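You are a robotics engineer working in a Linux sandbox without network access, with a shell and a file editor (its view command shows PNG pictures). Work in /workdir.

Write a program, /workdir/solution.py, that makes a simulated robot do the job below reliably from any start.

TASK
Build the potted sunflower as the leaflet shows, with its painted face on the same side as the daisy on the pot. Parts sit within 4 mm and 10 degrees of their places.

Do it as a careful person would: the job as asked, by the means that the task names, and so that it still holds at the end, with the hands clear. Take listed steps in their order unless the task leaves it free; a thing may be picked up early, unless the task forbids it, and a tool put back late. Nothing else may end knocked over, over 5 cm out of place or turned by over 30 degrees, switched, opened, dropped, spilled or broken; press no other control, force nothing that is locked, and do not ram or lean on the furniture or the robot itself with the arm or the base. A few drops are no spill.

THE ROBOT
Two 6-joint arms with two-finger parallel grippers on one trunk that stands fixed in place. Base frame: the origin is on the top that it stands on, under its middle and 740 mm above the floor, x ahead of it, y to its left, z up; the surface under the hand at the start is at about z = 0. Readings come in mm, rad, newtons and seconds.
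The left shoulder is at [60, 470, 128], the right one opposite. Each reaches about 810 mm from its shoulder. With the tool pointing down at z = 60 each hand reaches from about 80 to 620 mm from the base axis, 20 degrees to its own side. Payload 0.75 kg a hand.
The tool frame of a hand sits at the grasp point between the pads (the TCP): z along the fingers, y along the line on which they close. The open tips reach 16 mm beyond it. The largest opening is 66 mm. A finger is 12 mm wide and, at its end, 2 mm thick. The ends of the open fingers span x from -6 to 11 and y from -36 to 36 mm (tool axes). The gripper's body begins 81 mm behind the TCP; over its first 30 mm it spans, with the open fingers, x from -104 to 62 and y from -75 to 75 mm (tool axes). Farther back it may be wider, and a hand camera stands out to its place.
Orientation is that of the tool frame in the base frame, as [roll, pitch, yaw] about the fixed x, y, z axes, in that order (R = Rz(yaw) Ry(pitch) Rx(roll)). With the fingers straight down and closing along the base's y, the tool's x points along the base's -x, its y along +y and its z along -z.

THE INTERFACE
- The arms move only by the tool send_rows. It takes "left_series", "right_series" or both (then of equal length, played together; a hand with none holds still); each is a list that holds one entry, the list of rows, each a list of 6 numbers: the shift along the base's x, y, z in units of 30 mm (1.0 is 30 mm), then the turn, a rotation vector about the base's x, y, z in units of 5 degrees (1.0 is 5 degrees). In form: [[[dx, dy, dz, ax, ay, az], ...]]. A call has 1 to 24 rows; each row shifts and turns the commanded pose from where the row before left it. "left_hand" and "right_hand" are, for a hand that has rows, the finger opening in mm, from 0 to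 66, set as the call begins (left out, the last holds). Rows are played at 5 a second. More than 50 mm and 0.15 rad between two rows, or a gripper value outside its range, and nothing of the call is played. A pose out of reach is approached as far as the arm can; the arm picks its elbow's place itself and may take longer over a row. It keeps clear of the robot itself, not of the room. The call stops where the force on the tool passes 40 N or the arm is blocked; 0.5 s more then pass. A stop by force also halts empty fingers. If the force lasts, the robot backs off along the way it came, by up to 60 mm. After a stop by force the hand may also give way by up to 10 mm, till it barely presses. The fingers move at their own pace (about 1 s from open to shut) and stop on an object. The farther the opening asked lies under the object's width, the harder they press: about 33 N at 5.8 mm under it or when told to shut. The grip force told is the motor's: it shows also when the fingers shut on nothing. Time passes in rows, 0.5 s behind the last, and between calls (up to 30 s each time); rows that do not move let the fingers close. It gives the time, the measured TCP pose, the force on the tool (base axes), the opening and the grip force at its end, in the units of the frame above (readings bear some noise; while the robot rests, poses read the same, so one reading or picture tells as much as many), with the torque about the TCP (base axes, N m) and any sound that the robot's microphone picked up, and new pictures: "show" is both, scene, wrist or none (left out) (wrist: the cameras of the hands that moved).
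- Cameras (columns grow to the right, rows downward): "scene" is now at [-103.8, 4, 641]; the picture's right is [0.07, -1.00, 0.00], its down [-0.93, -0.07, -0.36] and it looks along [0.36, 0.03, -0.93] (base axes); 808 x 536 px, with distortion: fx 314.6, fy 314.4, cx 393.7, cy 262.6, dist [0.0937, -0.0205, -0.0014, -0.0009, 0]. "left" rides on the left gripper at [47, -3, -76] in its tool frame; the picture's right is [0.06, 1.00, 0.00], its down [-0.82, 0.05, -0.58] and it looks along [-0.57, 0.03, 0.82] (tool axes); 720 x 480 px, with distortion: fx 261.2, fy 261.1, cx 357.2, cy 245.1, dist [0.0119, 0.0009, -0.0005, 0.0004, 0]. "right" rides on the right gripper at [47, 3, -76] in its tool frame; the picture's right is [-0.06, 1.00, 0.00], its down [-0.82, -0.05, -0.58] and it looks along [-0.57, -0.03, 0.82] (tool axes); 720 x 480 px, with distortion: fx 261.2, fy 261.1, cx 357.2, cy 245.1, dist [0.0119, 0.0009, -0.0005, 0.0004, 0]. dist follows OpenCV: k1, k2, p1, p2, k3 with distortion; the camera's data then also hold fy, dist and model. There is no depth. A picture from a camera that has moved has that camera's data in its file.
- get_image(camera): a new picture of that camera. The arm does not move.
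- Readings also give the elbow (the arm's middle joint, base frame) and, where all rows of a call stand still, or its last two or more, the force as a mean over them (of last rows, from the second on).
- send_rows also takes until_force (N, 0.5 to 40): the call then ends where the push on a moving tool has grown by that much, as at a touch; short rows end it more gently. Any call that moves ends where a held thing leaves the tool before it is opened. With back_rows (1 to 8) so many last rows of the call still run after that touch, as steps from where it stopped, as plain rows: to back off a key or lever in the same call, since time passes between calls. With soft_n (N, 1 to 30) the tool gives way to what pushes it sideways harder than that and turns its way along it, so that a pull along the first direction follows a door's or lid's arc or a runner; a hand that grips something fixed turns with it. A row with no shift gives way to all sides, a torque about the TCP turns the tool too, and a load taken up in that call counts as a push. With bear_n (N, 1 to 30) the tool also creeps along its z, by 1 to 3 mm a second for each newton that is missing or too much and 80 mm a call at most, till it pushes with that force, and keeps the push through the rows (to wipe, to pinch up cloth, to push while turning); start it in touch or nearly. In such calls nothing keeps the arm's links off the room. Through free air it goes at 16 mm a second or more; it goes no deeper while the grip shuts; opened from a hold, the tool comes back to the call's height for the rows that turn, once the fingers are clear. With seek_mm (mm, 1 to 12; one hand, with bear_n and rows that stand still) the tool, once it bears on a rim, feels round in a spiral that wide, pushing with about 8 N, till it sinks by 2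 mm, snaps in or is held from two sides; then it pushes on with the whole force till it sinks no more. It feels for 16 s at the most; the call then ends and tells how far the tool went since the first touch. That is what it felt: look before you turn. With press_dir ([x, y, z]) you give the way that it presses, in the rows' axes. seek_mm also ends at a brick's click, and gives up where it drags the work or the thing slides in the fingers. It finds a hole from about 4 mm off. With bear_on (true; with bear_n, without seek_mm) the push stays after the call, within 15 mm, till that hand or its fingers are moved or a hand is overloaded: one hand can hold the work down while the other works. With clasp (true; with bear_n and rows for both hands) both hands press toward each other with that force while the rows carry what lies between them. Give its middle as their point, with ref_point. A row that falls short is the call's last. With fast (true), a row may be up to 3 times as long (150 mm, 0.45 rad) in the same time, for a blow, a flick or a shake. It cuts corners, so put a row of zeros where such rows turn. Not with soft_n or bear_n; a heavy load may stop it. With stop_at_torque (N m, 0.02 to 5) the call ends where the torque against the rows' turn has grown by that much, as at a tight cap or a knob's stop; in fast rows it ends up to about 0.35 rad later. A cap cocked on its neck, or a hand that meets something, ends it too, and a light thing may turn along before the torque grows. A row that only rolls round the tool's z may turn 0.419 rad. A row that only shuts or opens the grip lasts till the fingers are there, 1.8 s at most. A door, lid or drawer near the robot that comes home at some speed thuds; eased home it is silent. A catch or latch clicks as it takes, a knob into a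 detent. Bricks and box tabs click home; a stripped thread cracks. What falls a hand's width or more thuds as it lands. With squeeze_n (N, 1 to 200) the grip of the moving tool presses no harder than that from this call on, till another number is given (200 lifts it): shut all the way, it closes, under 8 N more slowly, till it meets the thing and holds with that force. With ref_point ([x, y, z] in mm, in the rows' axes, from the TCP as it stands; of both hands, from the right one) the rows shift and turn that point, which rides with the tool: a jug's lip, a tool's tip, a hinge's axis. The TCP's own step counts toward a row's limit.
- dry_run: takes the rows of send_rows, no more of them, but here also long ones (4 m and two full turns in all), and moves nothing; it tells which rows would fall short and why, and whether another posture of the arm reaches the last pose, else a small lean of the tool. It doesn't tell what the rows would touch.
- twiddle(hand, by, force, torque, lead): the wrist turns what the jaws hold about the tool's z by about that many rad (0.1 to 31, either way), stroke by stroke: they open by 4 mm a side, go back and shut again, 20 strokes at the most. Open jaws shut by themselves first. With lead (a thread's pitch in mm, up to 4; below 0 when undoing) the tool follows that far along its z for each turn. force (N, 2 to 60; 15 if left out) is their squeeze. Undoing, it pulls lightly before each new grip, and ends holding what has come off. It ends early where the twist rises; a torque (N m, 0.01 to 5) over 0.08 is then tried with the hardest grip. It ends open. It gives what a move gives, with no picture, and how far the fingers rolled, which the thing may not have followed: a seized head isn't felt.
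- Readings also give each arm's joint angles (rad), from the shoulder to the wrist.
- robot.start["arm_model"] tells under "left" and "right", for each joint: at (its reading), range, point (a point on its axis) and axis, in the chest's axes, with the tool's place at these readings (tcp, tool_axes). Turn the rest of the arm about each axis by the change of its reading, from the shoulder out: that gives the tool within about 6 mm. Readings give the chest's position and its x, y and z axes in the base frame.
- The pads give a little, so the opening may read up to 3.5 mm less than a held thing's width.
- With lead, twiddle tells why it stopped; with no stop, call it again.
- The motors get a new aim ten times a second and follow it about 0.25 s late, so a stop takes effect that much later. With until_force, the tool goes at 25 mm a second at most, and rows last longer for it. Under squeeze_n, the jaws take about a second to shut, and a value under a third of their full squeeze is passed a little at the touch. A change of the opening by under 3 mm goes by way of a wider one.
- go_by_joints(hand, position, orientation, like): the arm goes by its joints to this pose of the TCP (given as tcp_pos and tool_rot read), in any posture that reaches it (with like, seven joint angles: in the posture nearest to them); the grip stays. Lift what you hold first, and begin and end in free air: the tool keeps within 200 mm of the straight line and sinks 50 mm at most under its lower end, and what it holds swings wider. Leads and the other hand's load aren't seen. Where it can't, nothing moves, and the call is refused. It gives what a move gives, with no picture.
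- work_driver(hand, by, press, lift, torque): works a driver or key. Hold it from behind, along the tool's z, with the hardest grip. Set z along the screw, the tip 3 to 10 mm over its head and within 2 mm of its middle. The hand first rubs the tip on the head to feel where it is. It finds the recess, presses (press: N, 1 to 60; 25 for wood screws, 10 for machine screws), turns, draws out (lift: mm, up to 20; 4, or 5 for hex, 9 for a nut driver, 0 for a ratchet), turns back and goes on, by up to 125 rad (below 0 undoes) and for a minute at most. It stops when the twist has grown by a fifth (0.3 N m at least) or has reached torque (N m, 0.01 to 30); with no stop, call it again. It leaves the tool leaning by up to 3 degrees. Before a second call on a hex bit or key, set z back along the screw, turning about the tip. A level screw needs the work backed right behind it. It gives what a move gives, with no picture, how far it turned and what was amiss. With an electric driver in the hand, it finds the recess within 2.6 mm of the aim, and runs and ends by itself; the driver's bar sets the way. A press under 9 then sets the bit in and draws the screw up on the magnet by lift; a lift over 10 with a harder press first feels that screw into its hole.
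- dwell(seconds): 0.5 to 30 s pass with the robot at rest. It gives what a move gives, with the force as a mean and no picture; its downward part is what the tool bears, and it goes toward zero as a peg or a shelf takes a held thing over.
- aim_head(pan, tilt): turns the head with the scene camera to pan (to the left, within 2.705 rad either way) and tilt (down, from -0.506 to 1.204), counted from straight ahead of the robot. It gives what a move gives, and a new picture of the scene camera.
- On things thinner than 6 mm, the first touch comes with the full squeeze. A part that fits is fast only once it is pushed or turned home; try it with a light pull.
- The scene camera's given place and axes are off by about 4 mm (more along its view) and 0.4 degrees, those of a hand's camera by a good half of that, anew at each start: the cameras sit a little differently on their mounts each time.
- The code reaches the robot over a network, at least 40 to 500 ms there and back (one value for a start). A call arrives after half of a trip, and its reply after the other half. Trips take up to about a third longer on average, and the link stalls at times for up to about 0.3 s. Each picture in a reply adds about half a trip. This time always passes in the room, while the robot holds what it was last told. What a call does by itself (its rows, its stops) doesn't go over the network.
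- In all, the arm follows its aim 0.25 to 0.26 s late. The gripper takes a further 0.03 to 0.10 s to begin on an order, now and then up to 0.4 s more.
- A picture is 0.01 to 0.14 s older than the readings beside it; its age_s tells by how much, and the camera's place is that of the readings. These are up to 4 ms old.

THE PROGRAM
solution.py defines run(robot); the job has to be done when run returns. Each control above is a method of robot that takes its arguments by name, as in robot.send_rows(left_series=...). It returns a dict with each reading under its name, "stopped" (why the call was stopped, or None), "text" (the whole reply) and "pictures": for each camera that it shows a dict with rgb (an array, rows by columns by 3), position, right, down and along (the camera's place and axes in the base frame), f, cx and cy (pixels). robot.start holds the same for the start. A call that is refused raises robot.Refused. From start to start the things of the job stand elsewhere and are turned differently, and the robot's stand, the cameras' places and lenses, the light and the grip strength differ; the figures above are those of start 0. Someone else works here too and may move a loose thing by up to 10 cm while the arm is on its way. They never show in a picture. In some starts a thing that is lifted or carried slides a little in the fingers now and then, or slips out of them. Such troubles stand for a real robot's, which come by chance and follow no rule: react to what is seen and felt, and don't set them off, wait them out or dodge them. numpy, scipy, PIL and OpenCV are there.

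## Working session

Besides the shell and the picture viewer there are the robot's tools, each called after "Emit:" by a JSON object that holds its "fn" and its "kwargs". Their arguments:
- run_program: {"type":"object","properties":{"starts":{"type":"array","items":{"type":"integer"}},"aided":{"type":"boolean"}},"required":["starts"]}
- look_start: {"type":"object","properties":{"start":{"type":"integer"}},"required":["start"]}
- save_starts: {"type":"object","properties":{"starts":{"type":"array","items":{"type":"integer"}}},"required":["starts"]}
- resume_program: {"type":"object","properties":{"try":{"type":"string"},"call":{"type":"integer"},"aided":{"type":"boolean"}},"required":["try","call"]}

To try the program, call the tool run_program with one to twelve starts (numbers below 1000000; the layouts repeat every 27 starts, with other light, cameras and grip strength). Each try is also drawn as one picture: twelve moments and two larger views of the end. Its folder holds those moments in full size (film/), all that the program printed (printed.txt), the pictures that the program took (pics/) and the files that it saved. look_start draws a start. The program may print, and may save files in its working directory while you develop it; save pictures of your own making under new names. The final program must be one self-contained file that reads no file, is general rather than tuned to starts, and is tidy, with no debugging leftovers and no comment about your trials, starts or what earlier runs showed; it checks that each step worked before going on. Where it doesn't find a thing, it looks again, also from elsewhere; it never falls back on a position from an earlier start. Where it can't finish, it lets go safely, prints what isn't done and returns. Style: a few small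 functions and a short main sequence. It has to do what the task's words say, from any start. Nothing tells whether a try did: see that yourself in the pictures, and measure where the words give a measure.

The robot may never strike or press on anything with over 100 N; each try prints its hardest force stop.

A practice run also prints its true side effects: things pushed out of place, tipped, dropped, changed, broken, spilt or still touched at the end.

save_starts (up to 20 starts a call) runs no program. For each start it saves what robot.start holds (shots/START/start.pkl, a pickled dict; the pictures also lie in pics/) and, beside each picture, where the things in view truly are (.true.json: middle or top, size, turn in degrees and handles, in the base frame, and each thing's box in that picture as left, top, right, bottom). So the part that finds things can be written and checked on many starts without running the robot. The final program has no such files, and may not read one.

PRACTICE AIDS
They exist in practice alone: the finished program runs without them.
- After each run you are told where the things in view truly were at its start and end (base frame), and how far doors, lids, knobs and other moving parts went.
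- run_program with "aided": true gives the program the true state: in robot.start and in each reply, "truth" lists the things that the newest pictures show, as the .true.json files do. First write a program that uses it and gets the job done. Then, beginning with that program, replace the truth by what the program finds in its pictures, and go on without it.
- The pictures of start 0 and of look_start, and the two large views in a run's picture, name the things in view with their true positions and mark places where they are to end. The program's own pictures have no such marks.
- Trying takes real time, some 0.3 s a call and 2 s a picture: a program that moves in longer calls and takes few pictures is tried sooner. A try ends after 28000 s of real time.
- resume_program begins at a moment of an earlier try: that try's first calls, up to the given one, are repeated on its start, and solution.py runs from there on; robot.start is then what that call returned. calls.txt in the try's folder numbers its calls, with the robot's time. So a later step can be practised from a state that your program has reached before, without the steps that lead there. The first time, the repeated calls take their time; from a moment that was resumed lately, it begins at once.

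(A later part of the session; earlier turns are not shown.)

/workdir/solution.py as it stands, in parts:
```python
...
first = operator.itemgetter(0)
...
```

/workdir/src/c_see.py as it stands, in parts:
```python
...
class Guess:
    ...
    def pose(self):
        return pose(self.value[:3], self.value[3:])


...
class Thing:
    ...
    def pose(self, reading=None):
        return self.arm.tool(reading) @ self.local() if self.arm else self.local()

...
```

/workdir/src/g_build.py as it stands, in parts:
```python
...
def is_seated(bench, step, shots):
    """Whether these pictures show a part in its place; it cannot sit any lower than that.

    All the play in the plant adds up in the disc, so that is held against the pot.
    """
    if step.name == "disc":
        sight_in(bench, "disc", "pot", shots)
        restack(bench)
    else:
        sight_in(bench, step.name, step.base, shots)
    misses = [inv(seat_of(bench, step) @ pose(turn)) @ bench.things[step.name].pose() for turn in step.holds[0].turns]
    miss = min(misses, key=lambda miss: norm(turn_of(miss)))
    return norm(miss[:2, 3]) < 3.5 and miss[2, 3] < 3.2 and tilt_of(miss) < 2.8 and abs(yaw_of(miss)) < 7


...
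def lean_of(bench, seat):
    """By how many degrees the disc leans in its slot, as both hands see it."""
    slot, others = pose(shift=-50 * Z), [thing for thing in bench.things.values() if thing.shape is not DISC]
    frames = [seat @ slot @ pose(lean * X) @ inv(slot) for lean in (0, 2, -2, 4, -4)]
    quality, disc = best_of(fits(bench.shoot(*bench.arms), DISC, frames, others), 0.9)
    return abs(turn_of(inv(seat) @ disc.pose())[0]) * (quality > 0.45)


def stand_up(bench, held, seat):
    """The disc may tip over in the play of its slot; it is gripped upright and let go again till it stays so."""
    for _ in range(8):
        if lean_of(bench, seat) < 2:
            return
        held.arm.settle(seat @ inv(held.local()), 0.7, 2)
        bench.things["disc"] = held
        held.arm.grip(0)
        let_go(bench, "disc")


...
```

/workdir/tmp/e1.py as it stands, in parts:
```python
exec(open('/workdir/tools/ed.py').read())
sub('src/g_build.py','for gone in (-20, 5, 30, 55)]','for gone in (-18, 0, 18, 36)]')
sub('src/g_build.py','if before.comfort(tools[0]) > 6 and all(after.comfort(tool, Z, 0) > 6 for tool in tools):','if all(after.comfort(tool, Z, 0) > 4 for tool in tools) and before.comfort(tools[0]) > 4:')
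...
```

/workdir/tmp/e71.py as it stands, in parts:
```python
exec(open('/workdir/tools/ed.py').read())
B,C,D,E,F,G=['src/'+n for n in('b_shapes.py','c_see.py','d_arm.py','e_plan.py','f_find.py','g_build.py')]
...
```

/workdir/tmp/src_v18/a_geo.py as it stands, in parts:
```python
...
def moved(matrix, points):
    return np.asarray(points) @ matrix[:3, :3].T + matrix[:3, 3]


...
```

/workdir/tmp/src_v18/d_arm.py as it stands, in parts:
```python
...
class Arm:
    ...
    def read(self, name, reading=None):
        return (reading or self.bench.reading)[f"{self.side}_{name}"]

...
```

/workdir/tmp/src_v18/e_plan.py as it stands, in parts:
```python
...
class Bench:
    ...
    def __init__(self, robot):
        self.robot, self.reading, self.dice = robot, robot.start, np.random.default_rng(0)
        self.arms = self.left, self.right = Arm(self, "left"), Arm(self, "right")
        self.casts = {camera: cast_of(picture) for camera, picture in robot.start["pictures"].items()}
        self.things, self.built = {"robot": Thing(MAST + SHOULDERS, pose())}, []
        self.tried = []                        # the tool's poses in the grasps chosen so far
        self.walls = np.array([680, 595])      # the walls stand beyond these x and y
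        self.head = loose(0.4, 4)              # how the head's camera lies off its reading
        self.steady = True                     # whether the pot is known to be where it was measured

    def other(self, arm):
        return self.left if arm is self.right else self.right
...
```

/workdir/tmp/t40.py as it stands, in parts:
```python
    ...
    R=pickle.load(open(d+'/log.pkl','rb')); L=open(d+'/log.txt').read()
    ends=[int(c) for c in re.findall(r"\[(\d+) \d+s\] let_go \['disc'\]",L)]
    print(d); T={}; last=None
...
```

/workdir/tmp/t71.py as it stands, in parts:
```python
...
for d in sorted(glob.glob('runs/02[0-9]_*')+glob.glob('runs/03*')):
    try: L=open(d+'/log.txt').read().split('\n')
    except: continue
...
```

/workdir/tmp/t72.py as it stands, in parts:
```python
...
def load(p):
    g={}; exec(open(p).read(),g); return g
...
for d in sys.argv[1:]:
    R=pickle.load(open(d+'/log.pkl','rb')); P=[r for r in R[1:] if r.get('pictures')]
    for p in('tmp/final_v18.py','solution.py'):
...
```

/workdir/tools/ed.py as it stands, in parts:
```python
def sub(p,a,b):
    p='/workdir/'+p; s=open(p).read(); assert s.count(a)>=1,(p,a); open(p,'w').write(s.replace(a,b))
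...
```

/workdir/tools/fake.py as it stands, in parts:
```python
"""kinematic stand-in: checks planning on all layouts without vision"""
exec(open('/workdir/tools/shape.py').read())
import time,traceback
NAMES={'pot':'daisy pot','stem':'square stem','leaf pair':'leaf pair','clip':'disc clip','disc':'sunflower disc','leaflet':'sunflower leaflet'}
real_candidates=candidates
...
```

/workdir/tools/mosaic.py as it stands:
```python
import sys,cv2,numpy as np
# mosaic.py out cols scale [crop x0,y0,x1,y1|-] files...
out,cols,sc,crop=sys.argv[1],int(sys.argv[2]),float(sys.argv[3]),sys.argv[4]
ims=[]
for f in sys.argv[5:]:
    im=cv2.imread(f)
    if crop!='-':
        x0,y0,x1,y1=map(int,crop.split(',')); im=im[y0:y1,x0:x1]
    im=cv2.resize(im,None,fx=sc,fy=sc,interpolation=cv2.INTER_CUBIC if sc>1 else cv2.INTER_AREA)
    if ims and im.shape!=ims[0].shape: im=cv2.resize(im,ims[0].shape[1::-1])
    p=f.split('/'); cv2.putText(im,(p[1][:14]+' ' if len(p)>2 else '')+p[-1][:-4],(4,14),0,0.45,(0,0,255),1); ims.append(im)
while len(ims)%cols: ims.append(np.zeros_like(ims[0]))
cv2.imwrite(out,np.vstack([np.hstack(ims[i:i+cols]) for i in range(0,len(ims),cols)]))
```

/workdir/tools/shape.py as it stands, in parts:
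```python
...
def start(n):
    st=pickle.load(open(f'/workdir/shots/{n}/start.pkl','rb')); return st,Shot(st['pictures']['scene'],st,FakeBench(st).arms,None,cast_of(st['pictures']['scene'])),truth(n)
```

```bash
cd /workdir; md5sum solution.py tmp/final_v19.py; cat src/*.py | md5sum; ls runs | tail -3; for n in 224 225 227 231; do echo == $n; tail -32 runs/035_start$n/calls.txt | awk '{printf "%s:%s ",$1,$2}'; echo; ls runs/035_start$n/pics | grep png | sort -n | tail -22 | tr '\n' ' '; echo; done; cat dev/lean.py
```

```text
f23f44b3ae8928e17ff0250bc0438614  solution.py
f23f44b3ae8928e17ff0250bc0438614  tmp/final_v19.py
f23f44b3ae8928e17ff0250bc0438614  -
035_start233
035_start234
035_start238
== 224
420:710.7 421:711.4 422:712.2 423:714.3 424:719.8 425:720.7 426:722.1 427:725.2 428:726.8 429:727.5 430:731.8 431:733.2 432:733.9 433:737.6 434:739.2 435:739.9 436:745.4 437:746.5 438:747.6 439:748.7 440:753.3 441:754.3 442:755.0 443:759.3 444:760.7 445:761.4 446:767.2 447:770.7 448:771.9 449:772.6 450:780.3 451:781.3 
383_left.png 386_left.png 393_left.png 413_right.png 419_right.png 420_left.png 423_left.png 423_right.png 442_left.png 442_right.png 452_left.png 452_right.png 460_left.png 460_right.png 471_left.png 474_left.png 477_left.png 480_scene.png 481_scene.png 484_left.png 487_left.png 491_left.png 
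== 225
385:770.5 386:771.5 387:772.5 388:774.5 389:776.7 390:777.7 391:780.0 392:781.0 393:782.0 394:782.9 395:785.3 396:787.3 397:789.7 398:790.7 399:794.0 400:795.0 401:796.0 402:798.4 403:803.9 404:805.5 405:810.5 406:812.5 407:813.5 408:817.6 409:819.3 410:820.2 411:822.6 412:824.2 413:825.1 414:834.1 415:835.3 416:836.9 
318_left.png 318_right.png 351_left.png 351_right.png 358_scene.png 359_scene.png 362_left.png 366_left.png 370_left.png 376_left.png 394_right.png 399_right.png 400_left.png 411_left.png 411_right.png 433_left.png 433_right.png 441_left.png 441_right.png 450_left.png 454_left.png 457_left.png 
== 227
413:900.5 414:901.7 415:905.0 416:906.2 417:907.4 418:910.0 419:914.7 420:916.5 421:919.9 422:921.7 423:922.9 424:925.6 425:927.3 426:928.5 427:932.8 428:934.6 429:935.7 430:944.8 431:946.5 432:948.0 433:949.8 434:955.6 435:957.1 436:958.3 437:962.0 438:963.8 439:965.0 440:967.4 441:968.9 442:970.0 443:977.0 444:978.7 
389_scene.png 392_left.png 395_left.png 398_left.png 404_left.png 425_right.png 428_right.png 430_left.png 434_left.png 434_right.png 451_left.png 451_right.png 459_left.png 459_right.png 469_left.png 472_left.png 475_left.png 478_scene.png 479_scene.png 482_left.png 485_left.png 488_left.png 
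== 231
385:782.2 386:783.1 387:783.9 388:784.8 389:785.6 390:786.5 391:787.4 392:788.3 393:789.2 394:790.0 395:790.9 396:791.7 397:793.6 398:795.9 399:796.7 400:798.5 401:799.4 402:800.2 403:802.5 404:808.0 405:809.1 406:811.9 407:813.2 408:814.0 409:818.8 410:820.2 411:821.1 412:825.6 413:827.7 414:828.5 415:837.3 416:838.7 
355_right.png 361_scene.png 362_scene.png 365_left.png 368_left.png 371_left.png 374_scene.png 375_scene.png 378_left.png 381_left.png 384_left.png 391_left.png 412_right.png 417_right.png 418_left.png 424_left.png 424_right.png 442_left.png 442_right.png 452_left.png 455_left.png 458_left.png 
# experiment: lean measurement
def rel():
    P,D=STATE['truth']['daisy pot'],STATE['truth']['sunflower disc']; a=np.radians(-P['yaw'])
    d=np.array([[np.cos(a),-np.sin(a)],[np.sin(a),np.cos(a)]])@np.subtract(D['centre'],P['centre'])[:2]
    return f"{d[0]:.1f} {d[1]:.1f} {D['centre'][2]:.0f} {D['tilt']-90}"
_lo=lean_of; DONE=[]
def lean_of(bench,seat):
    r=_lo(bench,seat); say('VARIANT lean',round(r,1),'truth',rel()); DONE.append((STATE['calls'],seat))
    pickle.dump(DONE,open('lean.pkl','wb'))
    return 9 if len(DONE)<5 else r
```

```bash
cd /workdir && cat > tmp/t73.py <<'EOF'
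import glob,re,sys
exec(open('/workdir/tools/shape.py').read())
np.set_printoptions(precision=1,suppress=True)
for d in sorted(glob.glob('runs/02[4-7]_*')+glob.glob('runs/032*')):
    try: L=open(d+'/log.txt').read(); R=pickle.load(open(d+'/log.pkl','rb'))
    except Exception: continue
    for m in re.finditer(r"\[(\d+) \d+s\] is_seated \['disc'\] \S+ (True|False) \[(.*?)\] \[(.*?)\]",L):
        T={}
        for r in R[:int(m[1])+1]:
            for t in r.get('truth') or []: T[t['name']]=t
        P=T['daisy pot']; f=lambda n:moved(pose(-P['yaw']*Z),np.subtract(T[n]['centre'],P['centre']))
        print(d[5:],m[2][0],np.array(m[3].split(),float),np.array(m[4].split(),float)[0],'| disc',f('sunflower disc')[:2],T['sunflower disc']['tilt'],'clip',f('disc clip'),T['disc clip']['tilt'],'stem',f('square stem')[:2],T['square stem']['tilt'],'letgo',len(re.findall(r"let_go \['disc'\]",L[:m.start()])))
print(T['sunflower disc'])
EOF
python3 tmp/t73.py
```

```text
024_start39 T [-0.5 -2.6  2.1] 3.4 | disc [-0.8 -4.2] 94 clip [ -0.3  -1.4 156. ] 0 stem [0. 0.] 0 letgo 1
024_start46 T [-1.6 -1.8  2.1] 1.5 | disc [-1.8 -1.4] 92 clip [  0.   0. 156.] 0 stem [0. 0.] 0 letgo 1
024_start48 T [-0.9  2.7  1.6] -1.9 | disc [-1.4  1.7] 88 clip [  0.   0. 155.] 0 stem [0. 0.] 0 letgo 1
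024_start49 T [ 1.2 -3.1  0.8] 2.4 | disc [ 0.6 -2.2] 92 clip [  0.   0. 156.] 0 stem [0. 0.] 0 letgo 1
024_start50 T [0.7 2.6 2.1] -3.1 | disc [1.9 3.5] 87 clip [  0.5   0.9 155. ] 0 stem [0. 0.] 0 letgo 1
024_start52 F [-1.   3.6  0.7] -3.6 | disc [-1.3  2.9] 86 clip [  0.   0. 156.] 0 stem [0. 0.] 0 letgo 1
024_start52 F [-0.8  3.7  1. ] -3.9 | disc [-1.3  2.9] 86 clip [  0.   0. 156.] 0 stem [0. 0.] 0 letgo 1
024_start52 T [-1.8 -2.3  1.3] 0.7 | disc [-0.8 -2.1] 91 clip [  0.1  -1.  155. ] 0 stem [ 0.1 -1. ] 0 letgo 2
025_start1020 T [ 1.5 -1.1  1.5] 0.8 | disc [ 1.2 -0.7] 91 clip [  0.   0. 156.] 0 stem [0. 0.] 0 letgo 1
025_start35 T [ 0.9 -0.8  1.1] 0.3 | disc [0. 0.] 90 clip [  0.   1. 156.] 0 stem [0. 1.] 0 letgo 1
025_start38 T [ 0.2 -0.4  1. ] -0.0 | disc [0. 0.] 90 clip [  0.   0. 156.] 0 stem [0. 0.] 0 letgo 1
025_start51 T [-1.   0.4  1.1] -0.0 | disc [-1.  0.] 90 clip [  1.  -0. 156.] 0 stem [0. 0.] 0 letgo 1
025_start53 T [ 2.6 -0.1  0.8] -0.2 | disc [ 1.2 -0.7] 90 clip [  0.2  -1.  156. ] 0 stem [0. 0.] 0 letgo 1
026_start27 T [0.4 1.  0.7] -0.2 | disc [0. 0.] 90 clip [  0.4  -0.9 156. ] 0 stem [0. 0.] 0 letgo 1
026_start28 T [ 1.6 -0.7  1.2] -0.1 | disc [ 1.9 -1.2] 90 clip [  0.9  -1.1 155. ] 0 stem [0. 0.] 0 letgo 1
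026_start29 F [-0.2  2.9  1.7] -3.2 | disc [0.  3.2] 87 clip [  0.9  -0.3 156. ] 0 stem [ 0.9 -0.3] 0 letgo 1
026_start29 F [-0.   2.4  2. ] -3.1 | disc [0.  3.2] 87 clip [  0.9  -0.3 156. ] 0 stem [ 0.9 -0.3] 0 letgo 1
026_start29 T [ 0.4 -0.5  2.5] -0.1 | disc [ 0.6 -1.3] 90 clip [  0.9  -0.3 155. ] 0 stem [ 0.9 -0.3] 0 letgo 2
026_start30 F [ 1.4 -3.5  2.5] 3.5 | disc [ 2.4 -3.5] 94 clip [  1.   -0.2 155. ] 0 stem [0. 0.] 0 letgo 1
026_start30 F [ 1.3 -3.6  2.1] 3.4 | disc [ 2.4 -3.5] 94 clip [  1.   -0.2 155. ] 0 stem [0. 0.] 0 letgo 1
026_start30 F [ 0.5 -3.4  1.9] 3.3 | disc [ 1.4 -3.3] 94 clip [  1.   -0.2 155. ] 0 stem [0. 0.] 0 letgo 2
026_start30 F [ 0.4 -3.3  2. ] 3.3 | disc [ 1.4 -3.3] 94 clip [  1.   -0.2 155. ] 0 stem [0. 0.] 0 letgo 2
026_start30 T [ 0.7 -0.9  2.4] -0.3 | disc [ 1.  -0.2] 90 clip [  0.   0. 156.] 0 stem [0. 0.] 0 letgo 3
026_start31 F [-2.2 -3.   0.3] 3.3 | disc [ 0. -3.] 94 clip [  1.   0. 156.] 0 stem [0. 0.] 0 letgo 1
026_start31 F [-1.9 -3.3  0.4] 3.6 | disc [ 0. -3.] 94 clip [  1.   0. 156.] 0 stem [0. 0.] 0 letgo 1
026_start31 T [-2.   2.5  0.9] -2.7 | disc [0. 3.] 87 clip [  1.   0. 156.] 0 stem [0. 0.] 0 letgo 2
026_start32 T [-1.7  0.6  1.8] -0.2 | disc [0. 0.] 90 clip [  0.4  -0.9 156. ] 0 stem [0. 0.] 0 letgo 1
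027_start33 F [ 0.4 -2.6  1.2] 3.4 | disc [ 1.1 -3.4] 94 clip [  0.   0. 155.] 0 stem [0. 0.] 0 letgo 7
027_start33 F [ 0.3 -2.5  1.3] 3.5 | disc [ 1.1 -3.4] 94 clip [  0.   0. 155.] 0 stem [0. 0.] 0 letgo 7
027_start33 F [-0.6  3.8  2. ] -1.2 | disc [0.4 2.2] 89 clip [  0.6   0.8 155. ] 0 stem [0. 0.] 0 letgo 9
027_start33 T [0.1 2.8 2. ] -1.1 | disc [0.4 2.2] 89 clip [  0.6   0.8 155. ] 0 stem [0. 0.] 0 letgo 9
027_start34 T [-1.  -2.6  0.7] 1.4 | disc [-1.5 -1.7] 91 clip [  0.   0. 155.] 0 stem [0. 0.] 0 letgo 6
027_start36 T [ 1.8 -1.1  2.3] 0.9 | disc [ 1.2 -0.8] 91 clip [  1.    0.2 156. ] 0 stem [0. 0.] 0 letgo 8
027_start41 T [-0.2 -1.2  1.9] 0.8 | disc [-2.2  0.1] 90 clip [ -0.9  -0.4 156. ] 0 stem [-0.4  0.9] 0 letgo 7
027_start44 T [ 1.4 -1.8  1.8] 1.9 | disc [ 1.9 -1.2] 92 clip [  1.   -0.1 156. ] 0 stem [0. 0.] 0 letgo 5
032_start100 T [-1.   0.4  0.9] -0.1 | disc [-0.9  0.4] 90 clip [  0.   0. 156.] 0 stem [0. 0.] 0 letgo 1
032_start101 T [ 1.4 -0.4  1.8] -0.0 | disc [ 1.1 -0.9] 90 clip [  0.   0. 156.] 0 stem [-1.  -0.1] 0 letgo 2
032_start102 T [-1.1  0.6  2.3] -0.6 | disc [-1.2  0.7] 89 clip [  0.   0. 156.] 0 stem [0. 0.] 0 letgo 3
032_start103 T [1.2 0.  1.8] 0.1 | disc [0. 0.] 90 clip [ -1.    0.2 156. ] 0 stem [0. 0.] 0 letgo 7
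032_start104 T [-0.6 -1.3  2. ] 0.5 | disc [-0.9  0.5] 90 clip [  0.   0. 156.] 0 stem [0. 0.] 0 letgo 1
032_start105 T [-0.3 -1.7  1.4] 1.4 | disc [-1. -1.] 92 clip [  0.   1. 156.] 0 stem [0. 0.] 0 letgo 2
{'name': 'sunflower disc', 'centre': [121.0, 63.0, 254.0], 'size': [120.0, 120.0, 1.0], 'yaw': -89.0, 'tilt': 92, 'foot_top_z': [193.0, 315.0]}
```

```bash
cd /workdir && ls runs/035_start232/pics | grep png | sort -n | tr '\n' ' ' | cut -c1-1500; echo; cat runs/035_start232/printed.txt
```

```text
000_left.png 000_right.png 000_scene.png 001_scene.png 007_scene.png 008_left.png 013_left.png 017_left.png 022_left.png 026_left.png 030_left.png 031_scene.png 035_scene.png 036_left.png 040_left.png 044_left.png 048_left.png 052_left.png 057_left.png 061_left.png 065_left.png 069_left.png 074_right.png 078_right.png 081_right.png 085_right.png 090_right.png 094_right.png 097_right.png 101_right.png 105_right.png 108_scene.png 109_scene.png 110_scene.png 111_left.png 112_scene.png 113_scene.png 116_right.png 120_right.png 123_right.png 130_right.png 150_left.png 155_left.png 156_right.png 170_left.png 170_right.png 207_left.png 207_right.png 212_scene.png 213_scene.png 216_right.png 220_right.png 224_right.png 230_right.png 250_left.png 255_left.png 256_right.png 262_left.png 262_right.png 297_left.png 297_right.png 304_scene.png 305_scene.png 308_right.png 311_right.png 314_right.png 321_right.png 338_scene.png 339_scene.png 342_right.png 345_right.png 348_right.png 354_right.png 373_left.png 377_left.png 378_right.png 386_left.png 386_right.png 411_left.png 411_right.png 417_scene.png 418_scene.png 421_left.png 425_left.png 429_left.png 435_left.png 457_right.png 462_right.png 463_left.png 472_left.png 472_right.png 493_left.png 493_right.png 503_left.png 503_right.png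 512_left.png 515_left.png 519_left.png 

the pot is not where it was seen
the fingers missed the clip
the sunflower is built
```

View /workdir/runs/035_start232/film.png

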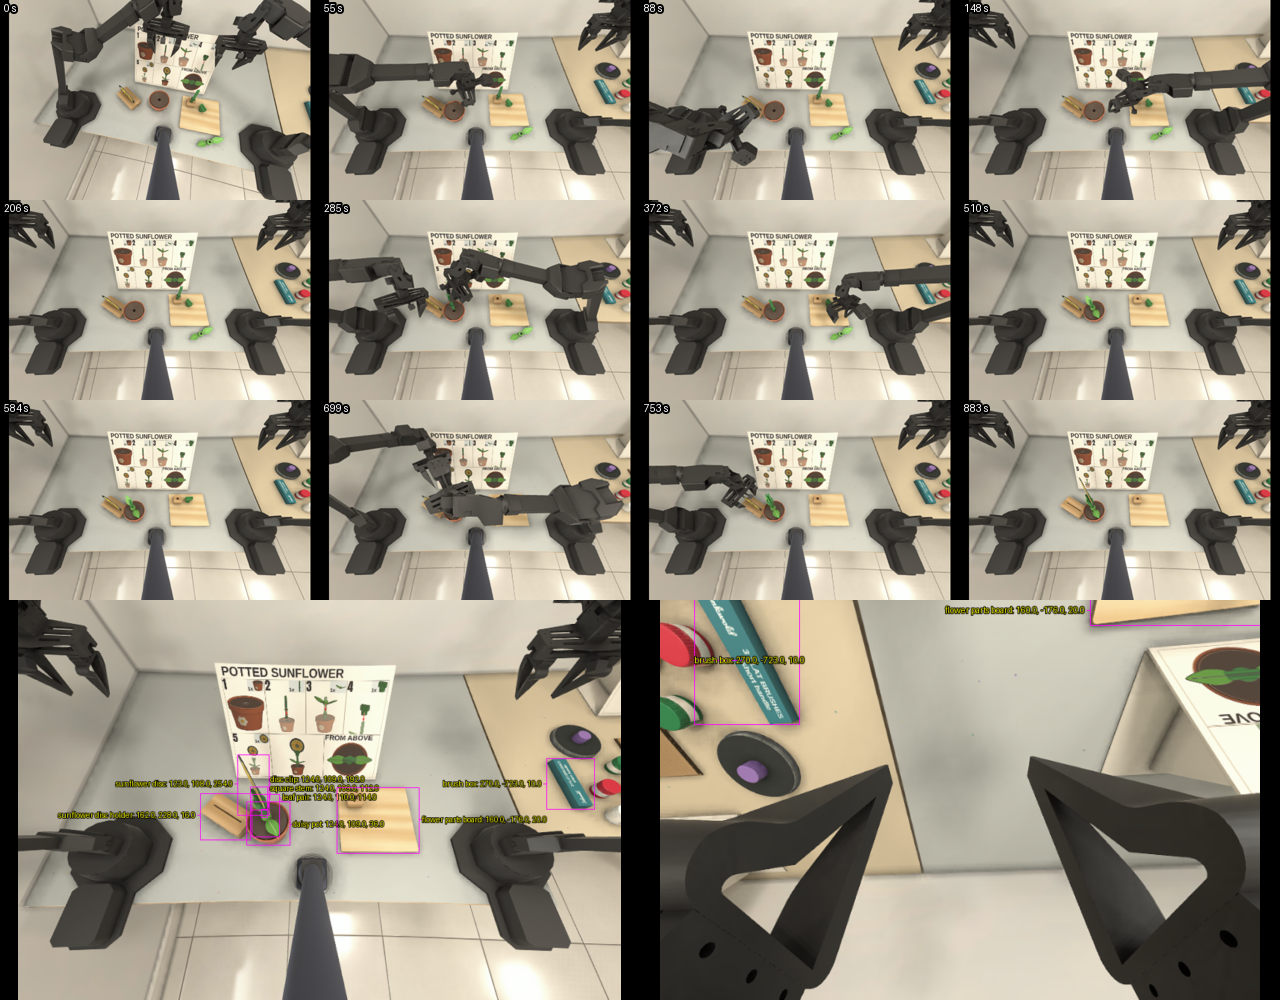

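```bash
cd /workdir && P=runs/035_start232/pics; python3 tools/mosaic.py tmp/m.png 4 0.55 - $P/308_right.png $P/311_right.png $P/314_right.png $P/321_right.png $P/342_right.png $P/345_right.png $P/348_right.png $P/354_right.png; awk '$2>505 && $2<590 {printf "%s:%s:%s ",$1,$2,substr($4,1,3)}' runs/035_start232/calls.txt
```

```text
266:506.1:sen 267:507.4:sen 268:508.5:aim 269:509.8:aim 270:514.2:sen 271:515.4:sen 272:516.2:sen 273:520.0:sen 274:521.4:sen 275:522.2:sen 276:526.0:sen 277:527.4:sen 278:528.2:sen 279:536.2:sen 280:537.3:sen 281:538.9:sen 282:557.2:sen 283:558.5:sen 284:559.3:sen 285:561.7:sen 286:562.5:sen 287:563.4:sen 288:564.2:sen 289:565.0:sen 290:565.8:sen 291:566.6:sen 292:568.9:sen 293:571.3:sen 294:572.2:sen 295:573.1:sen 296:574.0:sen 297:576.4:sen 298:581.4:sen 299:582.6:sen 300:583.8:aim 301:585.1:aim 302:589.4:sen 
```

View /workdir/tmp/m.png

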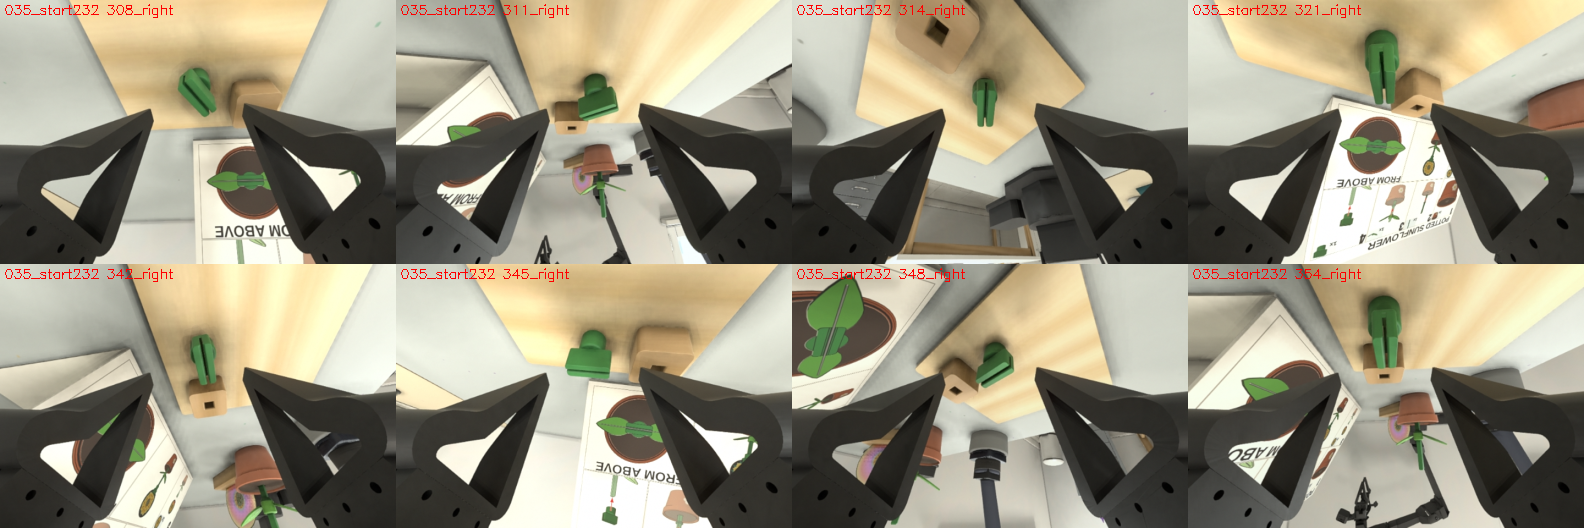

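```bash
cd /workdir && cat > tmp/t74.py <<'EOF'
import glob,re,sys,pickle,itertools
for d in sorted(glob.glob('runs/02[4-7]_*')+glob.glob('runs/032*')):
    try: L=open(d+'/log.txt').read(); R=pickle.load(open(d+'/log.pkl','rb'))
    except Exception: continue
    ev={int(m[1]):m[2] for m in re.finditer(r"\[(\d+) \d+s\] (let_go|place|pick) \['disc'\]",L)}
    lg=[c for c,k in ev.items() if k=='let_go']
    if not lg: continue
    out=[]; last=None; on=False
    for c in range(lg[0]-2,len(R)):
        t=[t['tilt']-90 for t in R[c].get('truth') or [] if t['name']=='sunflower disc']
        if t and t[0]!=last: out.append(str(t[0])); last=t[0]
        if c in ev: out.append({'let_go':'L','place':'W|','pick':'P'}[ev[c]])
    print(d[5:],' '.join(out))
EOF
python3 tmp/t74.py
```

```text
027_start33 0 1 3 L 0 L L L -2 L 0 2 L 0 1 4 L W| 3 4 3 4 3 P 1 0 -1 0 -1 -2 L 0 -1 L W|
027_start34 0 -1 L 0 -1 L 0 -1 3 L -1 -3 L 0 -2 -3 L 0 1 L W|
027_start36 0 1 2 L 0 L -1 -2 L 0 -1 -4 L 0 -1 -2 L 0 -2 L 0 -2 -3 L 0 1 L W|
027_start41 0 L -1 -3 L -1 L -2 -3 L -1 -2 -3 L -1 -3 L 0 L W|
027_start44 0 1 L 0 L 1 3 L 0 -1 -4 L 0 1 2 L W|
032_start100 0 L W|
032_start101 -1 -2 -4 L -1 0 L W|
032_start102 0 -2 -3 L 0 -1 -3 L 0 -1 L W|
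032_start103 0 -1 -3 L 0 -2 -3 L -1 -2 -3 L 0 -2 -4 L -1 0 L -2 -4 L -1 0 L W|
032_start104 0 L W|
032_start105 0 -2 L 0 1 2 L W|
```

```bash
cd /workdir && cp -r src tmp/src_v19 && cat > tmp/e72.py <<'EOF'
exec(open('/workdir/tools/ed.py').read())
E,G='src/e_plan.py','src/g_build.py'
sub(E,'''        self.steady = True                     # whether the pot is known to be where it was measured
''','''        self.steady = True                     # whether the pot is known to be where it was measured
        self.setbacks = 0                      # how often the job at hand has gone wrong
''')
sub(G,'''    All the play in the plant adds up in the disc, so that is held against the pot.
    """
''','''    All the play in the plant adds up in the disc, so that is held against the pot, and strictly at first.
    """
    leeway = 2.6 + bench.setbacks / 8 if step.name == "disc" else 3.5
''')
sub(G,'return norm(miss[:2, 3]) < 3.5 and','return norm(miss[:2, 3]) < leeway and')
sub(G,'''    for _ in range(8):
        try:
''','''    for setbacks in range(8):
        bench.setbacks = setbacks
        try:
''')
sub(G,'''    for _ in range(8):
        if lean_of(bench, seat) < 2:
''','''    for _ in range(10):
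        if lean_of(bench, seat) < 1.5:
''')
EOF
python3 tmp/e72.py && tools/build.sh && python3 tools/lint.py | grep -v "shadows\|unused def"; awk 'length>120{print NR": "length}' solution.py; diff tmp/final_v19.py solution.py; timeout 300 python3 tools/fake.py 0 | cut -c1-200; cp solution.py tmp/final_v20.py; md5sum solution.py
```

```text
1378 solution.py
unused ['run']
long fit 26
long route 27
long place 36
610a611
>         self.setbacks = 0                      # how often the job at hand has gone wrong
1210c1211
<     All the play in the plant adds up in the disc, so that is held against the pot.
---
>     All the play in the plant adds up in the disc, so that is held against the pot, and strictly at first.
1211a1213
>     leeway = 2.6 + bench.setbacks / 8 if step.name == "disc" else 3.5
1219c1221
<     return norm(miss[:2, 3]) < 3.5 and miss[2, 3] < 3.2 and tilt_of(miss) < 2.8 and abs(yaw_of(miss)) < 7
---
>     return norm(miss[:2, 3]) < leeway and miss[2, 3] < 3.2 and tilt_of(miss) < 2.8 and abs(yaw_of(miss)) < 7
1270,1271c1272,1273
<     for _ in range(8):
<         if lean_of(bench, seat) < 2:
---
>     for _ in range(10):
>         if lean_of(bench, seat) < 1.5:
1355c1357,1358
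<     for _ in range(8):
---
>     for setbacks in range(8):
>         bench.setbacks = setbacks
 0 t668 c369 p78 cpu27 | stem r0 0 14/14 | leaf pair r1 25 16/13 | clip r0 10 11/16 | disc l0 5 15/16 | <the sunflower is built>
5ba5184f455a0fc7f5638baf486540d3  solution.py
```

Emit:
{"fn": "run_program", "kwargs": {"starts": [300,301,302,303,304,305,306,307,308,309,310,311], "aided": false}}

```text
start 300: the program ran to its end; ended at 869 s after 458 calls; force stops 0; side effects: none; picture: runs/036_start300/film.png
truly, at the start (base frame, mm): daisy pot middle [148.0, 64.0, 36.0], turned -79.0 degrees; square stem middle [191.0, -109.0, 86.0], turned -91.0 degrees; leaf pair middle [284.0, -257.0, 16.0], turned -32.0 degrees; disc clip middle [166.0, -296.0, 21.0], turned -105.0 degrees; sunflower disc middle [122.0, 287.0, 70.0], turned -105.0 degrees; sunflower leaflet middle [362.0, 66.0, 133.0], turned -88.0 degrees; flower parts board middle [140.0, -163.0, 20.0], turned -91.0 degrees; sunflower disc holder middle [124.0, 286.0, 16.0], turned -105.0 degrees
truly, at the end (base frame, mm): daisy pot middle [148.0, 64.0, 36.0], turned -79.0 degrees; square stem middle [149.0, 64.0, 112.0], turned 10.0 degrees; leaf pair middle [148.0, 64.0, 114.0], turned 103.0 degrees; disc clip middle [149.0, 63.0, 192.0], turned 100.0 degrees; sunflower disc middle [149.0, 62.0, 254.0], turned -80.0 degrees; sunflower disc holder middle [122.0, 287.0, 16.0], turned -105.0 degrees; brush box middle [270.0, -723.0, 10.0], turned 1.0 degrees; sunflower leaflet middle [362.0, 66.0, 133.0], turned -88.0 degrees; flower parts board middle [139.0, -166.0, 20.0], turned -92.0 degrees
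the sunflower is built

start 301: the program ran to its end; ended at 803 s after 430 calls; force stops 0; side effects: none; picture: runs/036_start301/film.png
truly, at the start (base frame, mm): daisy pot middle [144.0, 3.0, 36.0], turned 0.0 degrees; square stem middle [188.0, -176.0, 86.0], turned -82.0 degrees; leaf pair middle [131.0, -291.0, 25.0], turned 104.0 degrees; disc clip middle [153.0, -101.0, 21.0], turned -166.0 degrees; sunflower disc middle [189.0, 208.0, 70.0], turned -109.0 degrees; flower parts board middle [146.0, -238.0, 20.0], turned -82.0 degrees; sunflower leaflet middle [381.0, -24.0, 133.0], turned -93.0 degrees; sunflower disc holder middle [192.0, 207.0, 16.0], turned -109.0 degrees
truly, at the end (base frame, mm): daisy pot middle [144.0, 3.0, 36.0], turned 0.0 degrees; square stem middle [144.0, 3.0, 112.0], turned -89.0 degrees; leaf pair middle [144.0, 3.0, 114.0], turned 2.0 degrees; disc clip middle [145.0, 2.0, 191.0], turned -179.0 degrees; sunflower disc middle [146.0, 2.0, 254.0], turned 0.0 degrees; sunflower disc holder middle [191.0, 208.0, 16.0], turned -108.0 degrees; flower parts board middle [144.0, -240.0, 20.0], turned -81.0 degrees; brush box middle [270.0, -773.0, 10.0], turned 1.0 degrees
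the sunflower is built

start 302: the program ran to its end; ended at 794 s after 450 calls; force stops 0; side effects: none; picture: runs/036_start302/film.png
truly, at the start (base frame, mm): daisy pot middle [157.0, 64.0, 36.0], turned -22.0 degrees; square stem middle [210.0, -108.0, 86.0], turned -90.0 degrees; leaf pair middle [184.0, -67.0, 25.0], turned -179.0 degrees; disc clip middle [26.0, -204.0, 21.0], turned -74.0 degrees; sunflower disc middle [124.0, 256.0, 70.0], turned -59.0 degrees; sunflower leaflet middle [389.0, 84.0, 133.0], turned -94.0 degrees; flower parts board middle [159.0, -163.0, 20.0], turned -90.0 degrees; sunflower disc holder middle [126.0, 258.0, 16.0], turned -59.0 degrees
truly, at the end (base frame, mm): daisy pot middle [157.0, 64.0, 36.0], turned -22.0 degrees; square stem middle [157.0, 64.0, 112.0], turned -22.0 degrees; leaf pair middle [158.0, 64.0, 114.0], turned -22.0 degrees; disc clip middle [156.0, 63.0, 191.0], turned -22.0 degrees; sunflower disc middle [156.0, 61.0, 254.0], turned -22.0 degrees; sunflower disc holder middle [128.0, 259.0, 16.0], turned -59.0 degrees; brush box middle [270.0, -723.0, 10.0], turned 1.0 degrees; sunflower leaflet middle [389.0, 84.0, 133.0], turned -94.0 degrees; flower parts board middle [158.0, -165.0, 20.0], turned -91.0 degrees
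the disc does not sit right
the sunflower is built

start 303: the program ran to its end; ended at 772 s after 389 calls; force stops 0; side effects: none; picture: runs/036_start303/film.png
truly, at the start (base frame, mm): daisy pot middle [163.0, 38.0, 36.0], turned 38.0 degrees; square stem middle [198.0, -115.0, 86.0], turned -90.0 degrees; leaf pair middle [128.0, -264.0, 25.0], turned 90.0 degrees; disc clip middle [0.0, -160.0, 21.0], turned 129.0 degrees; sunflower disc middle [175.0, 227.0, 70.0], turned -84.0 degrees; sunflower leaflet middle [385.0, 14.0, 133.0], turned -83.0 degrees; sunflower disc holder middle [178.0, 227.0, 16.0], turned -84.0 degrees; flower parts board middle [148.0, -170.0, 20.0], turned -90.0 degrees; brush box middle [270.0, -723.0, 10.0], turned 1.0 degrees
truly, at the end (base frame, mm): daisy pot middle [163.0, 38.0, 36.0], turned 38.0 degrees; square stem middle [163.0, 38.0, 112.0], turned 128.0 degrees; leaf pair middle [163.0, 38.0, 114.0], turned 37.0 degrees; disc clip middle [163.0, 38.0, 192.0], turned -143.0 degrees; sunflower disc middle [163.0, 40.0, 254.0], turned 37.0 degrees; sunflower disc holder middle [177.0, 228.0, 16.0], turned -83.0 degrees; brush box middle [270.0, -723.0, 10.0], turned 1.0 degrees; flower parts board middle [147.0, -172.0, 20.0], turned -90.0 degrees
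the sunflower is built

start 304: the program ran to its end; ended at 1010 s after 517 calls; force stops 0; side effects: none; picture: runs/036_start304/film.png
truly, at the start (base frame, mm): daisy pot middle [180.0, 7.0, 36.0], turned 159.0 degrees; square stem middle [192.0, -164.0, 86.0], turned -90.0 degrees; leaf pair middle [125.0, -221.0, 25.0], turned -111.0 degrees; disc clip middle [100.0, -120.0, 30.0], turned 13.0 degrees; sunflower disc middle [194.0, 200.0, 70.0], turned -99.0 degrees; flower parts board middle [142.0, -219.0, 20.0], turned -90.0 degrees; sunflower disc holder middle [196.0, 200.0, 16.0], turned -99.0 degrees; sunflower leaflet middle [379.0, 74.0, 133.0], turned -89.0 degrees
truly, at the end (base frame, mm): daisy pot middle [180.0, 7.0, 36.0], turned 159.0 degrees; square stem middle [179.0, 7.0, 112.0], turned 69.0 degrees; leaf pair middle [179.0, 7.0, 114.0], turned -20.0 degrees; disc clip middle [179.0, 7.0, 192.0], turned 160.0 degrees; sunflower disc middle [179.0, 6.0, 254.0], turned 159.0 degrees; sunflower disc holder middle [196.0, 200.0, 16.0], turned -99.0 degrees; flower parts board middle [141.0, -221.0, 20.0], turned -90.0 degrees; sunflower leaflet middle [379.0, 74.0, 133.0], turned -89.0 degrees; brush box middle [270.0, -773.0, 10.0], turned 1.0 degrees
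stopped in row 10 (right hand): the held thing left the tool; the commanded pose is now the measured one
the disc does not sit right
the sunflower is built

start 305: the program ran to its end; ended at 783 s after 419 calls; force stops 0; side effects: none; picture: runs/036_start305/film.png
truly, at the start (base frame, mm): daisy pot middle [186.0, 76.0, 36.0], turned -88.0 degrees; square stem middle [198.0, -115.0, 86.0], turned -90.0 degrees; leaf pair middle [109.0, -217.0, 25.0], turned 83.0 degrees; disc clip middle [40.0, -210.0, 21.0], turned 48.0 degrees; sunflower disc middle [122.0, 254.0, 70.0], turned -82.0 degrees; sunflower leaflet middle [375.0, 63.0, 133.0], turned -88.0 degrees; flower parts board middle [148.0, -170.0, 20.0], turned -90.0 degrees; sunflower disc holder middle [124.0, 254.0, 16.0], turned -82.0 degrees
truly, at the end (base frame, mm): daisy pot middle [186.0, 76.0, 36.0], turned -88.0 degrees; square stem middle [186.0, 76.0, 112.0], turned 91.0 degrees; leaf pair middle [185.0, 76.0, 114.0], turned 91.0 degrees; disc clip middle [186.0, 76.0, 192.0], turned 91.0 degrees; sunflower disc middle [186.0, 77.0, 254.0], turned -89.0 degrees; sunflower disc holder middle [122.0, 255.0, 16.0], turned -82.0 degrees; brush box middle [270.0, -723.0, 10.0], turned 1.0 degrees; flower parts board middle [148.0, -171.0, 20.0], turned -90.0 degrees; sunflower leaflet middle [375.0, 63.0, 133.0], turned -88.0 degrees
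the sunflower is built

start 306: the program ran to its end; ended at 909 s after 540 calls; force stops 0; side effects: none; picture: runs/036_start306/film.png
truly, at the start (base frame, mm): daisy pot middle [168.0, 57.0, 36.0], turned -101.0 degrees; square stem middle [191.0, -113.0, 86.0], turned -86.0 degrees; leaf pair middle [66.0, -156.0, 25.0], turned -176.0 degrees; disc clip middle [154.0, -252.0, 30.0], turned 25.0 degrees; sunflower disc middle [162.0, 215.0, 70.0], turned -98.0 degrees; sunflower leaflet middle [373.0, 98.0, 133.0], turned -86.0 degrees; sunflower disc holder middle [164.0, 215.0, 16.0], turned -98.0 degrees; flower parts board middle [145.0, -171.0, 20.0], turned -86.0 degrees
truly, at the end (base frame, mm): daisy pot middle [168.0, 57.0, 36.0], turned -101.0 degrees; square stem middle [168.0, 57.0, 112.0], turned -101.0 degrees; leaf pair middle [168.0, 57.0, 114.0], turned 79.0 degrees; disc clip middle [169.0, 57.0, 192.0], turned 80.0 degrees; sunflower disc middle [169.0, 58.0, 254.0], turned -100.0 degrees; sunflower disc holder middle [158.0, 217.0, 16.0], turned -97.0 degrees; brush box middle [270.0, -723.0, 10.0], turned 1.0 degrees; sunflower leaflet middle [373.0, 98.0, 133.0], turned -86.0 degrees; flower parts board middle [143.0, -174.0, 20.0], turned -86.0 degrees
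the disc does not sit right
the disc does not sit right
the sunflower is built

start 307: the program ran to its end; ended at 776 s after 413 calls; force stops 0; side effects: none; picture: runs/036_start307/film.png
truly, at the start (base frame, mm): daisy pot middle [140.0, 60.0, 36.0], turned 142.0 degrees; square stem middle [198.0, -115.0, 86.0], turned -90.0 degrees; leaf pair middle [234.0, -255.0, 25.0], turned -65.0 degrees; disc clip middle [8.0, -194.0, 21.0], turned -156.0 degrees; sunflower disc middle [164.0, 253.0, 70.0], turned -111.0 degrees; sunflower leaflet middle [368.0, 60.0, 133.0], turned -92.0 degrees; flower parts board middle [148.0, -170.0, 20.0], turned -90.0 degrees; sunflower disc holder middle [166.0, 252.0, 16.0], turned -111.0 degrees
truly, at the end (base frame, mm): daisy pot middle [140.0, 60.0, 36.0], turned 142.0 degrees; square stem middle [140.0, 60.0, 112.0], turned -38.0 degrees; leaf pair middle [140.0, 61.0, 114.0], turned 144.0 degrees; disc clip middle [140.0, 60.0, 192.0], turned -38.0 degrees; sunflower disc middle [139.0, 62.0, 254.0], turned 141.0 degrees; sunflower disc holder middle [166.0, 253.0, 16.0], turned -111.0 degrees; brush box middle [270.0, -723.0, 10.0], turned 1.0 degrees; flower parts board middle [148.0, -171.0, 20.0], turned -90.0 degrees; sunflower leaflet middle [368.0, 60.0, 133.0], turned -92.0 degrees
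the sunflower is built

start 308: the program ran to its end; ended at 792 s after 427 calls; force stops 0; side effects: none; picture: runs/036_start308/film.png
truly, at the start (base frame, mm): daisy pot middle [166.0, 50.0, 36.0], turned 23.0 degrees; square stem middle [197.0, -124.0, 86.0], turned -92.0 degrees; leaf pair middle [85.0, -144.0, 25.0], turned -19.0 degrees; disc clip middle [237.0, -192.0, 30.0], turned 94.0 degrees; sunflower disc middle [185.0, 272.0, 70.0], turned -73.0 degrees; sunflower leaflet middle [369.0, 3.0, 133.0], turned -89.0 degrees; flower parts board middle [145.0, -178.0, 20.0], turned -92.0 degrees; sunflower disc holder middle [187.0, 273.0, 16.0], turned -73.0 degrees
truly, at the end (base frame, mm): daisy pot middle [166.0, 50.0, 36.0], turned 23.0 degrees; square stem middle [166.0, 50.0, 112.0], turned -157.0 degrees; leaf pair middle [165.0, 50.0, 114.0], turned -156.0 degrees; disc clip middle [166.0, 50.0, 192.0], turned 23.0 degrees; sunflower disc middle [166.0, 50.0, 254.0], turned 23.0 degrees; sunflower disc holder middle [187.0, 273.0, 16.0], turned -73.0 degrees; brush box middle [270.0, -723.0, 10.0], turned 1.0 degrees; flower parts board middle [144.0, -180.0, 20.0], turned -92.0 degrees
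the sunflower is built

start 309: the program ran to its end; ended at 817 s after 433 calls; force stops 0; side effects: none; picture: runs/036_start309/film.png
truly, at the start (base frame, mm): daisy pot middle [146.0, 58.0, 36.0], turned 146.0 degrees; square stem middle [198.0, -115.0, 86.0], turned -90.0 degrees; leaf pair middle [236.0, -311.0, 16.0], turned 176.0 degrees; disc clip middle [74.0, -158.0, 30.0], turned 164.0 degrees; sunflower disc middle [170.0, 223.0, 70.0], turned -115.0 degrees; sunflower leaflet middle [390.0, 57.0, 133.0], turned -94.0 degrees; sunflower disc holder middle [172.0, 222.0, 16.0], turned -115.0 degrees; flower parts board middle [148.0, -170.0, 20.0], turned -90.0 degrees
truly, at the end (base frame, mm): daisy pot middle [146.0, 58.0, 36.0], turned 146.0 degrees; square stem middle [146.0, 58.0, 112.0], turned -124.0 degrees; leaf pair middle [146.0, 59.0, 114.0], turned 147.0 degrees; disc clip middle [146.0, 58.0, 192.0], turned -35.0 degrees; sunflower disc middle [145.0, 59.0, 254.0], turned 144.0 degrees; sunflower disc holder middle [171.0, 224.0, 16.0], turned -115.0 degrees; brush box middle [270.0, -723.0, 10.0], turned 1.0 degrees; flower parts board middle [146.0, -172.0, 20.0], turned -90.0 degrees; sunflower leaflet middle [390.0, 57.0, 133.0], turned -94.0 degrees
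the sunflower is built

start 310: the program ran to its end; ended at 760 s after 399 calls; force stops 0; side effects: none; picture: runs/036_start310/film.png
truly, at the start (base frame, mm): daisy pot middle [164.0, 26.0, 36.0], turned -76.0 degrees; square stem middle [194.0, -104.0, 86.0], turned -89.0 degrees; leaf pair middle [189.0, -248.0, 25.0], turned -176.0 degrees; disc clip middle [321.0, -349.0, 21.0], turned -101.0 degrees; sunflower disc middle [154.0, 258.0, 70.0], turned -122.0 degrees; flower parts board middle [145.0, -160.0, 20.0], turned -89.0 degrees; sunflower leaflet middle [380.0, 133.0, 133.0], turned -92.0 degrees; sunflower disc holder middle [156.0, 257.0, 16.0], turned -122.0 degrees
truly, at the end (base frame, mm): daisy pot middle [164.0, 26.0, 36.0], turned -76.0 degrees; square stem middle [165.0, 27.0, 112.0], turned -166.0 degrees; leaf pair middle [164.0, 27.0, 114.0], turned 104.0 degrees; disc clip middle [165.0, 26.0, 191.0], turned 104.0 degrees; sunflower disc middle [166.0, 27.0, 254.0], turned -76.0 degrees; sunflower disc holder middle [154.0, 259.0, 16.0], turned -122.0 degrees; sunflower leaflet middle [380.0, 133.0, 133.0], turned -92.0 degrees; brush box middle [270.0, -723.0, 10.0], turned 1.0 degrees; flower parts board middle [143.0, -163.0, 20.0], turned -89.0 degrees
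the sunflower is built

start 311: the program ran to its end; ended at 1341 s after 605 calls; force stops 0; side effects: none; picture: runs/036_start311/film.png
truly, at the start (base frame, mm): daisy pot middle [163.0, 46.0, 36.0], turned -115.0 degrees; square stem middle [205.0, -105.0, 86.0], turned -93.0 degrees; leaf pair middle [103.0, -278.0, 16.0], turned 165.0 degrees; disc clip middle [178.0, -175.0, 30.0], turned 58.0 degrees; sunflower disc middle [190.0, 258.0, 70.0], turned -69.0 degrees; sunflower leaflet middle [390.0, 18.0, 133.0], turned -94.0 degrees; flower parts board middle [152.0, -158.0, 20.0], turned -93.0 degrees; sunflower disc holder middle [193.0, 259.0, 16.0], turned -69.0 degrees
truly, at the end (base frame, mm): daisy pot middle [207.0, 83.0, 36.0], turned -112.0 degrees; square stem middle [207.0, 83.0, 112.0], turned -22.0 degrees; leaf pair middle [207.0, 83.0, 114.0], turned -113.0 degrees; disc clip middle [207.0, 84.0, 192.0], turned 67.0 degrees; sunflower disc middle [208.0, 85.0, 254.0], turned -113.0 degrees; sunflower disc holder middle [194.0, 259.0, 16.0], turned -69.0 degrees; brush box middle [270.0, -723.0, 10.0], turned 1.0 degrees; flower parts board middle [152.0, -161.0, 20.0], turned -94.0 degrees
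the pot is not where it was seen
the fingers met something above the leaf pair
the fingers met something above the leaf pair
the disc does not sit right
the sunflower is built
```

```bash
cd /workdir; md5sum solution.py tmp/final_v20.py; for n in 304 311; do ls runs/036_start$n/pics | grep png | sort -n | sed 's/.png//' | tr '\n' ' ' | cut -c1-1300; echo; done; grep -l "met something" runs/0*/log.txt
```

```text
5ba5184f455a0fc7f5638baf486540d3  solution.py
5ba5184f455a0fc7f5638baf486540d3  tmp/final_v20.py
000_left 000_right 000_scene 001_scene 007_scene 008_left 012_left 016_left 020_left 024_left 028_left 032_left 036_left 041_left 047_right 051_right 055_right 061_right 066_right 070_right 075_right 079_right 083_right 088_scene 089_scene 090_scene 091_left 092_scene 093_scene 096_right 100_right 103_right 109_right 129_left 135_left 136_right 145_left 145_right 173_left 173_right 180_scene 181_scene 184_right 188_right 192_right 198_right 212_right 219_scene 220_scene 223_right 227_right 231_right 237_right 255_left 259_left 260_right 265_left 265_right 310_left 310_right 315_scene 316_scene 320_right 323_right 326_right 332_right 350_left 355_left 356_right 361_left 361_right 384_left 384_right 389_scene 390_scene 393_left 397_left 401_left 407_left 424_right 429_right 430_left 439_left 439_right 460_left 460_right 470_left 473_left 476_left 479_scene 480_scene 483_left 486_left 489_left 496_left 516_right 519_right 520_left 525_left 525_right 545_left 545_right 555_left 558_left 561_left 

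000_left 000_right 000_scene 001_scene 007_scene 008_left 013_left 017_left 022_left 026_left 031_left 033_scene 038_scene 039_left 045_left 049_left 053_left 057_left 062_left 069_left 076_left 080_left 085_right 088_right 093_right 097_right 100_right 104_right 107_right 111_right 114_right 119_scene 120_scene 121_scene 122_left 123_scene 124_scene 127_right 131_right 134_right 140_right 160_left 164_left 165_right 173_left 173_right 208_left 208_right 215_scene 216_scene 219_right 223_right 227_right 233_right 242_scene 243_scene 246_right 249_right 253_right 259_right 270_scene 271_scene 274_right 278_right 281_right 287_right 306_left 310_left 311_right 316_left 316_right 347_left 347_right 352_scene 353_scene 356_right 359_right 362_right 368_right 387_left 392_left 393_right 399_left 399_right 432_left 432_right 438_scene 439_scene 442_left 446_left 449_left 454_left 477_right 481_right 482_left 487_left 487_right 511_left 511_right 519_left 519_right 523_left 523_right 531_left 531_right 535_left 535_right 539_left 539_right 543_left 543_right 554_left 554_right 565_left 568_left 571_left 574_scene 575_scene 578_left 581_left 585_left 590_left 609_right 612_right 613_left 619_left 619_right 637_left 637_right 646_left 650_left 654_left 

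runs/014_start5/log.txt
runs/023_start39/log.txt
runs/028_start58/log.txt
```

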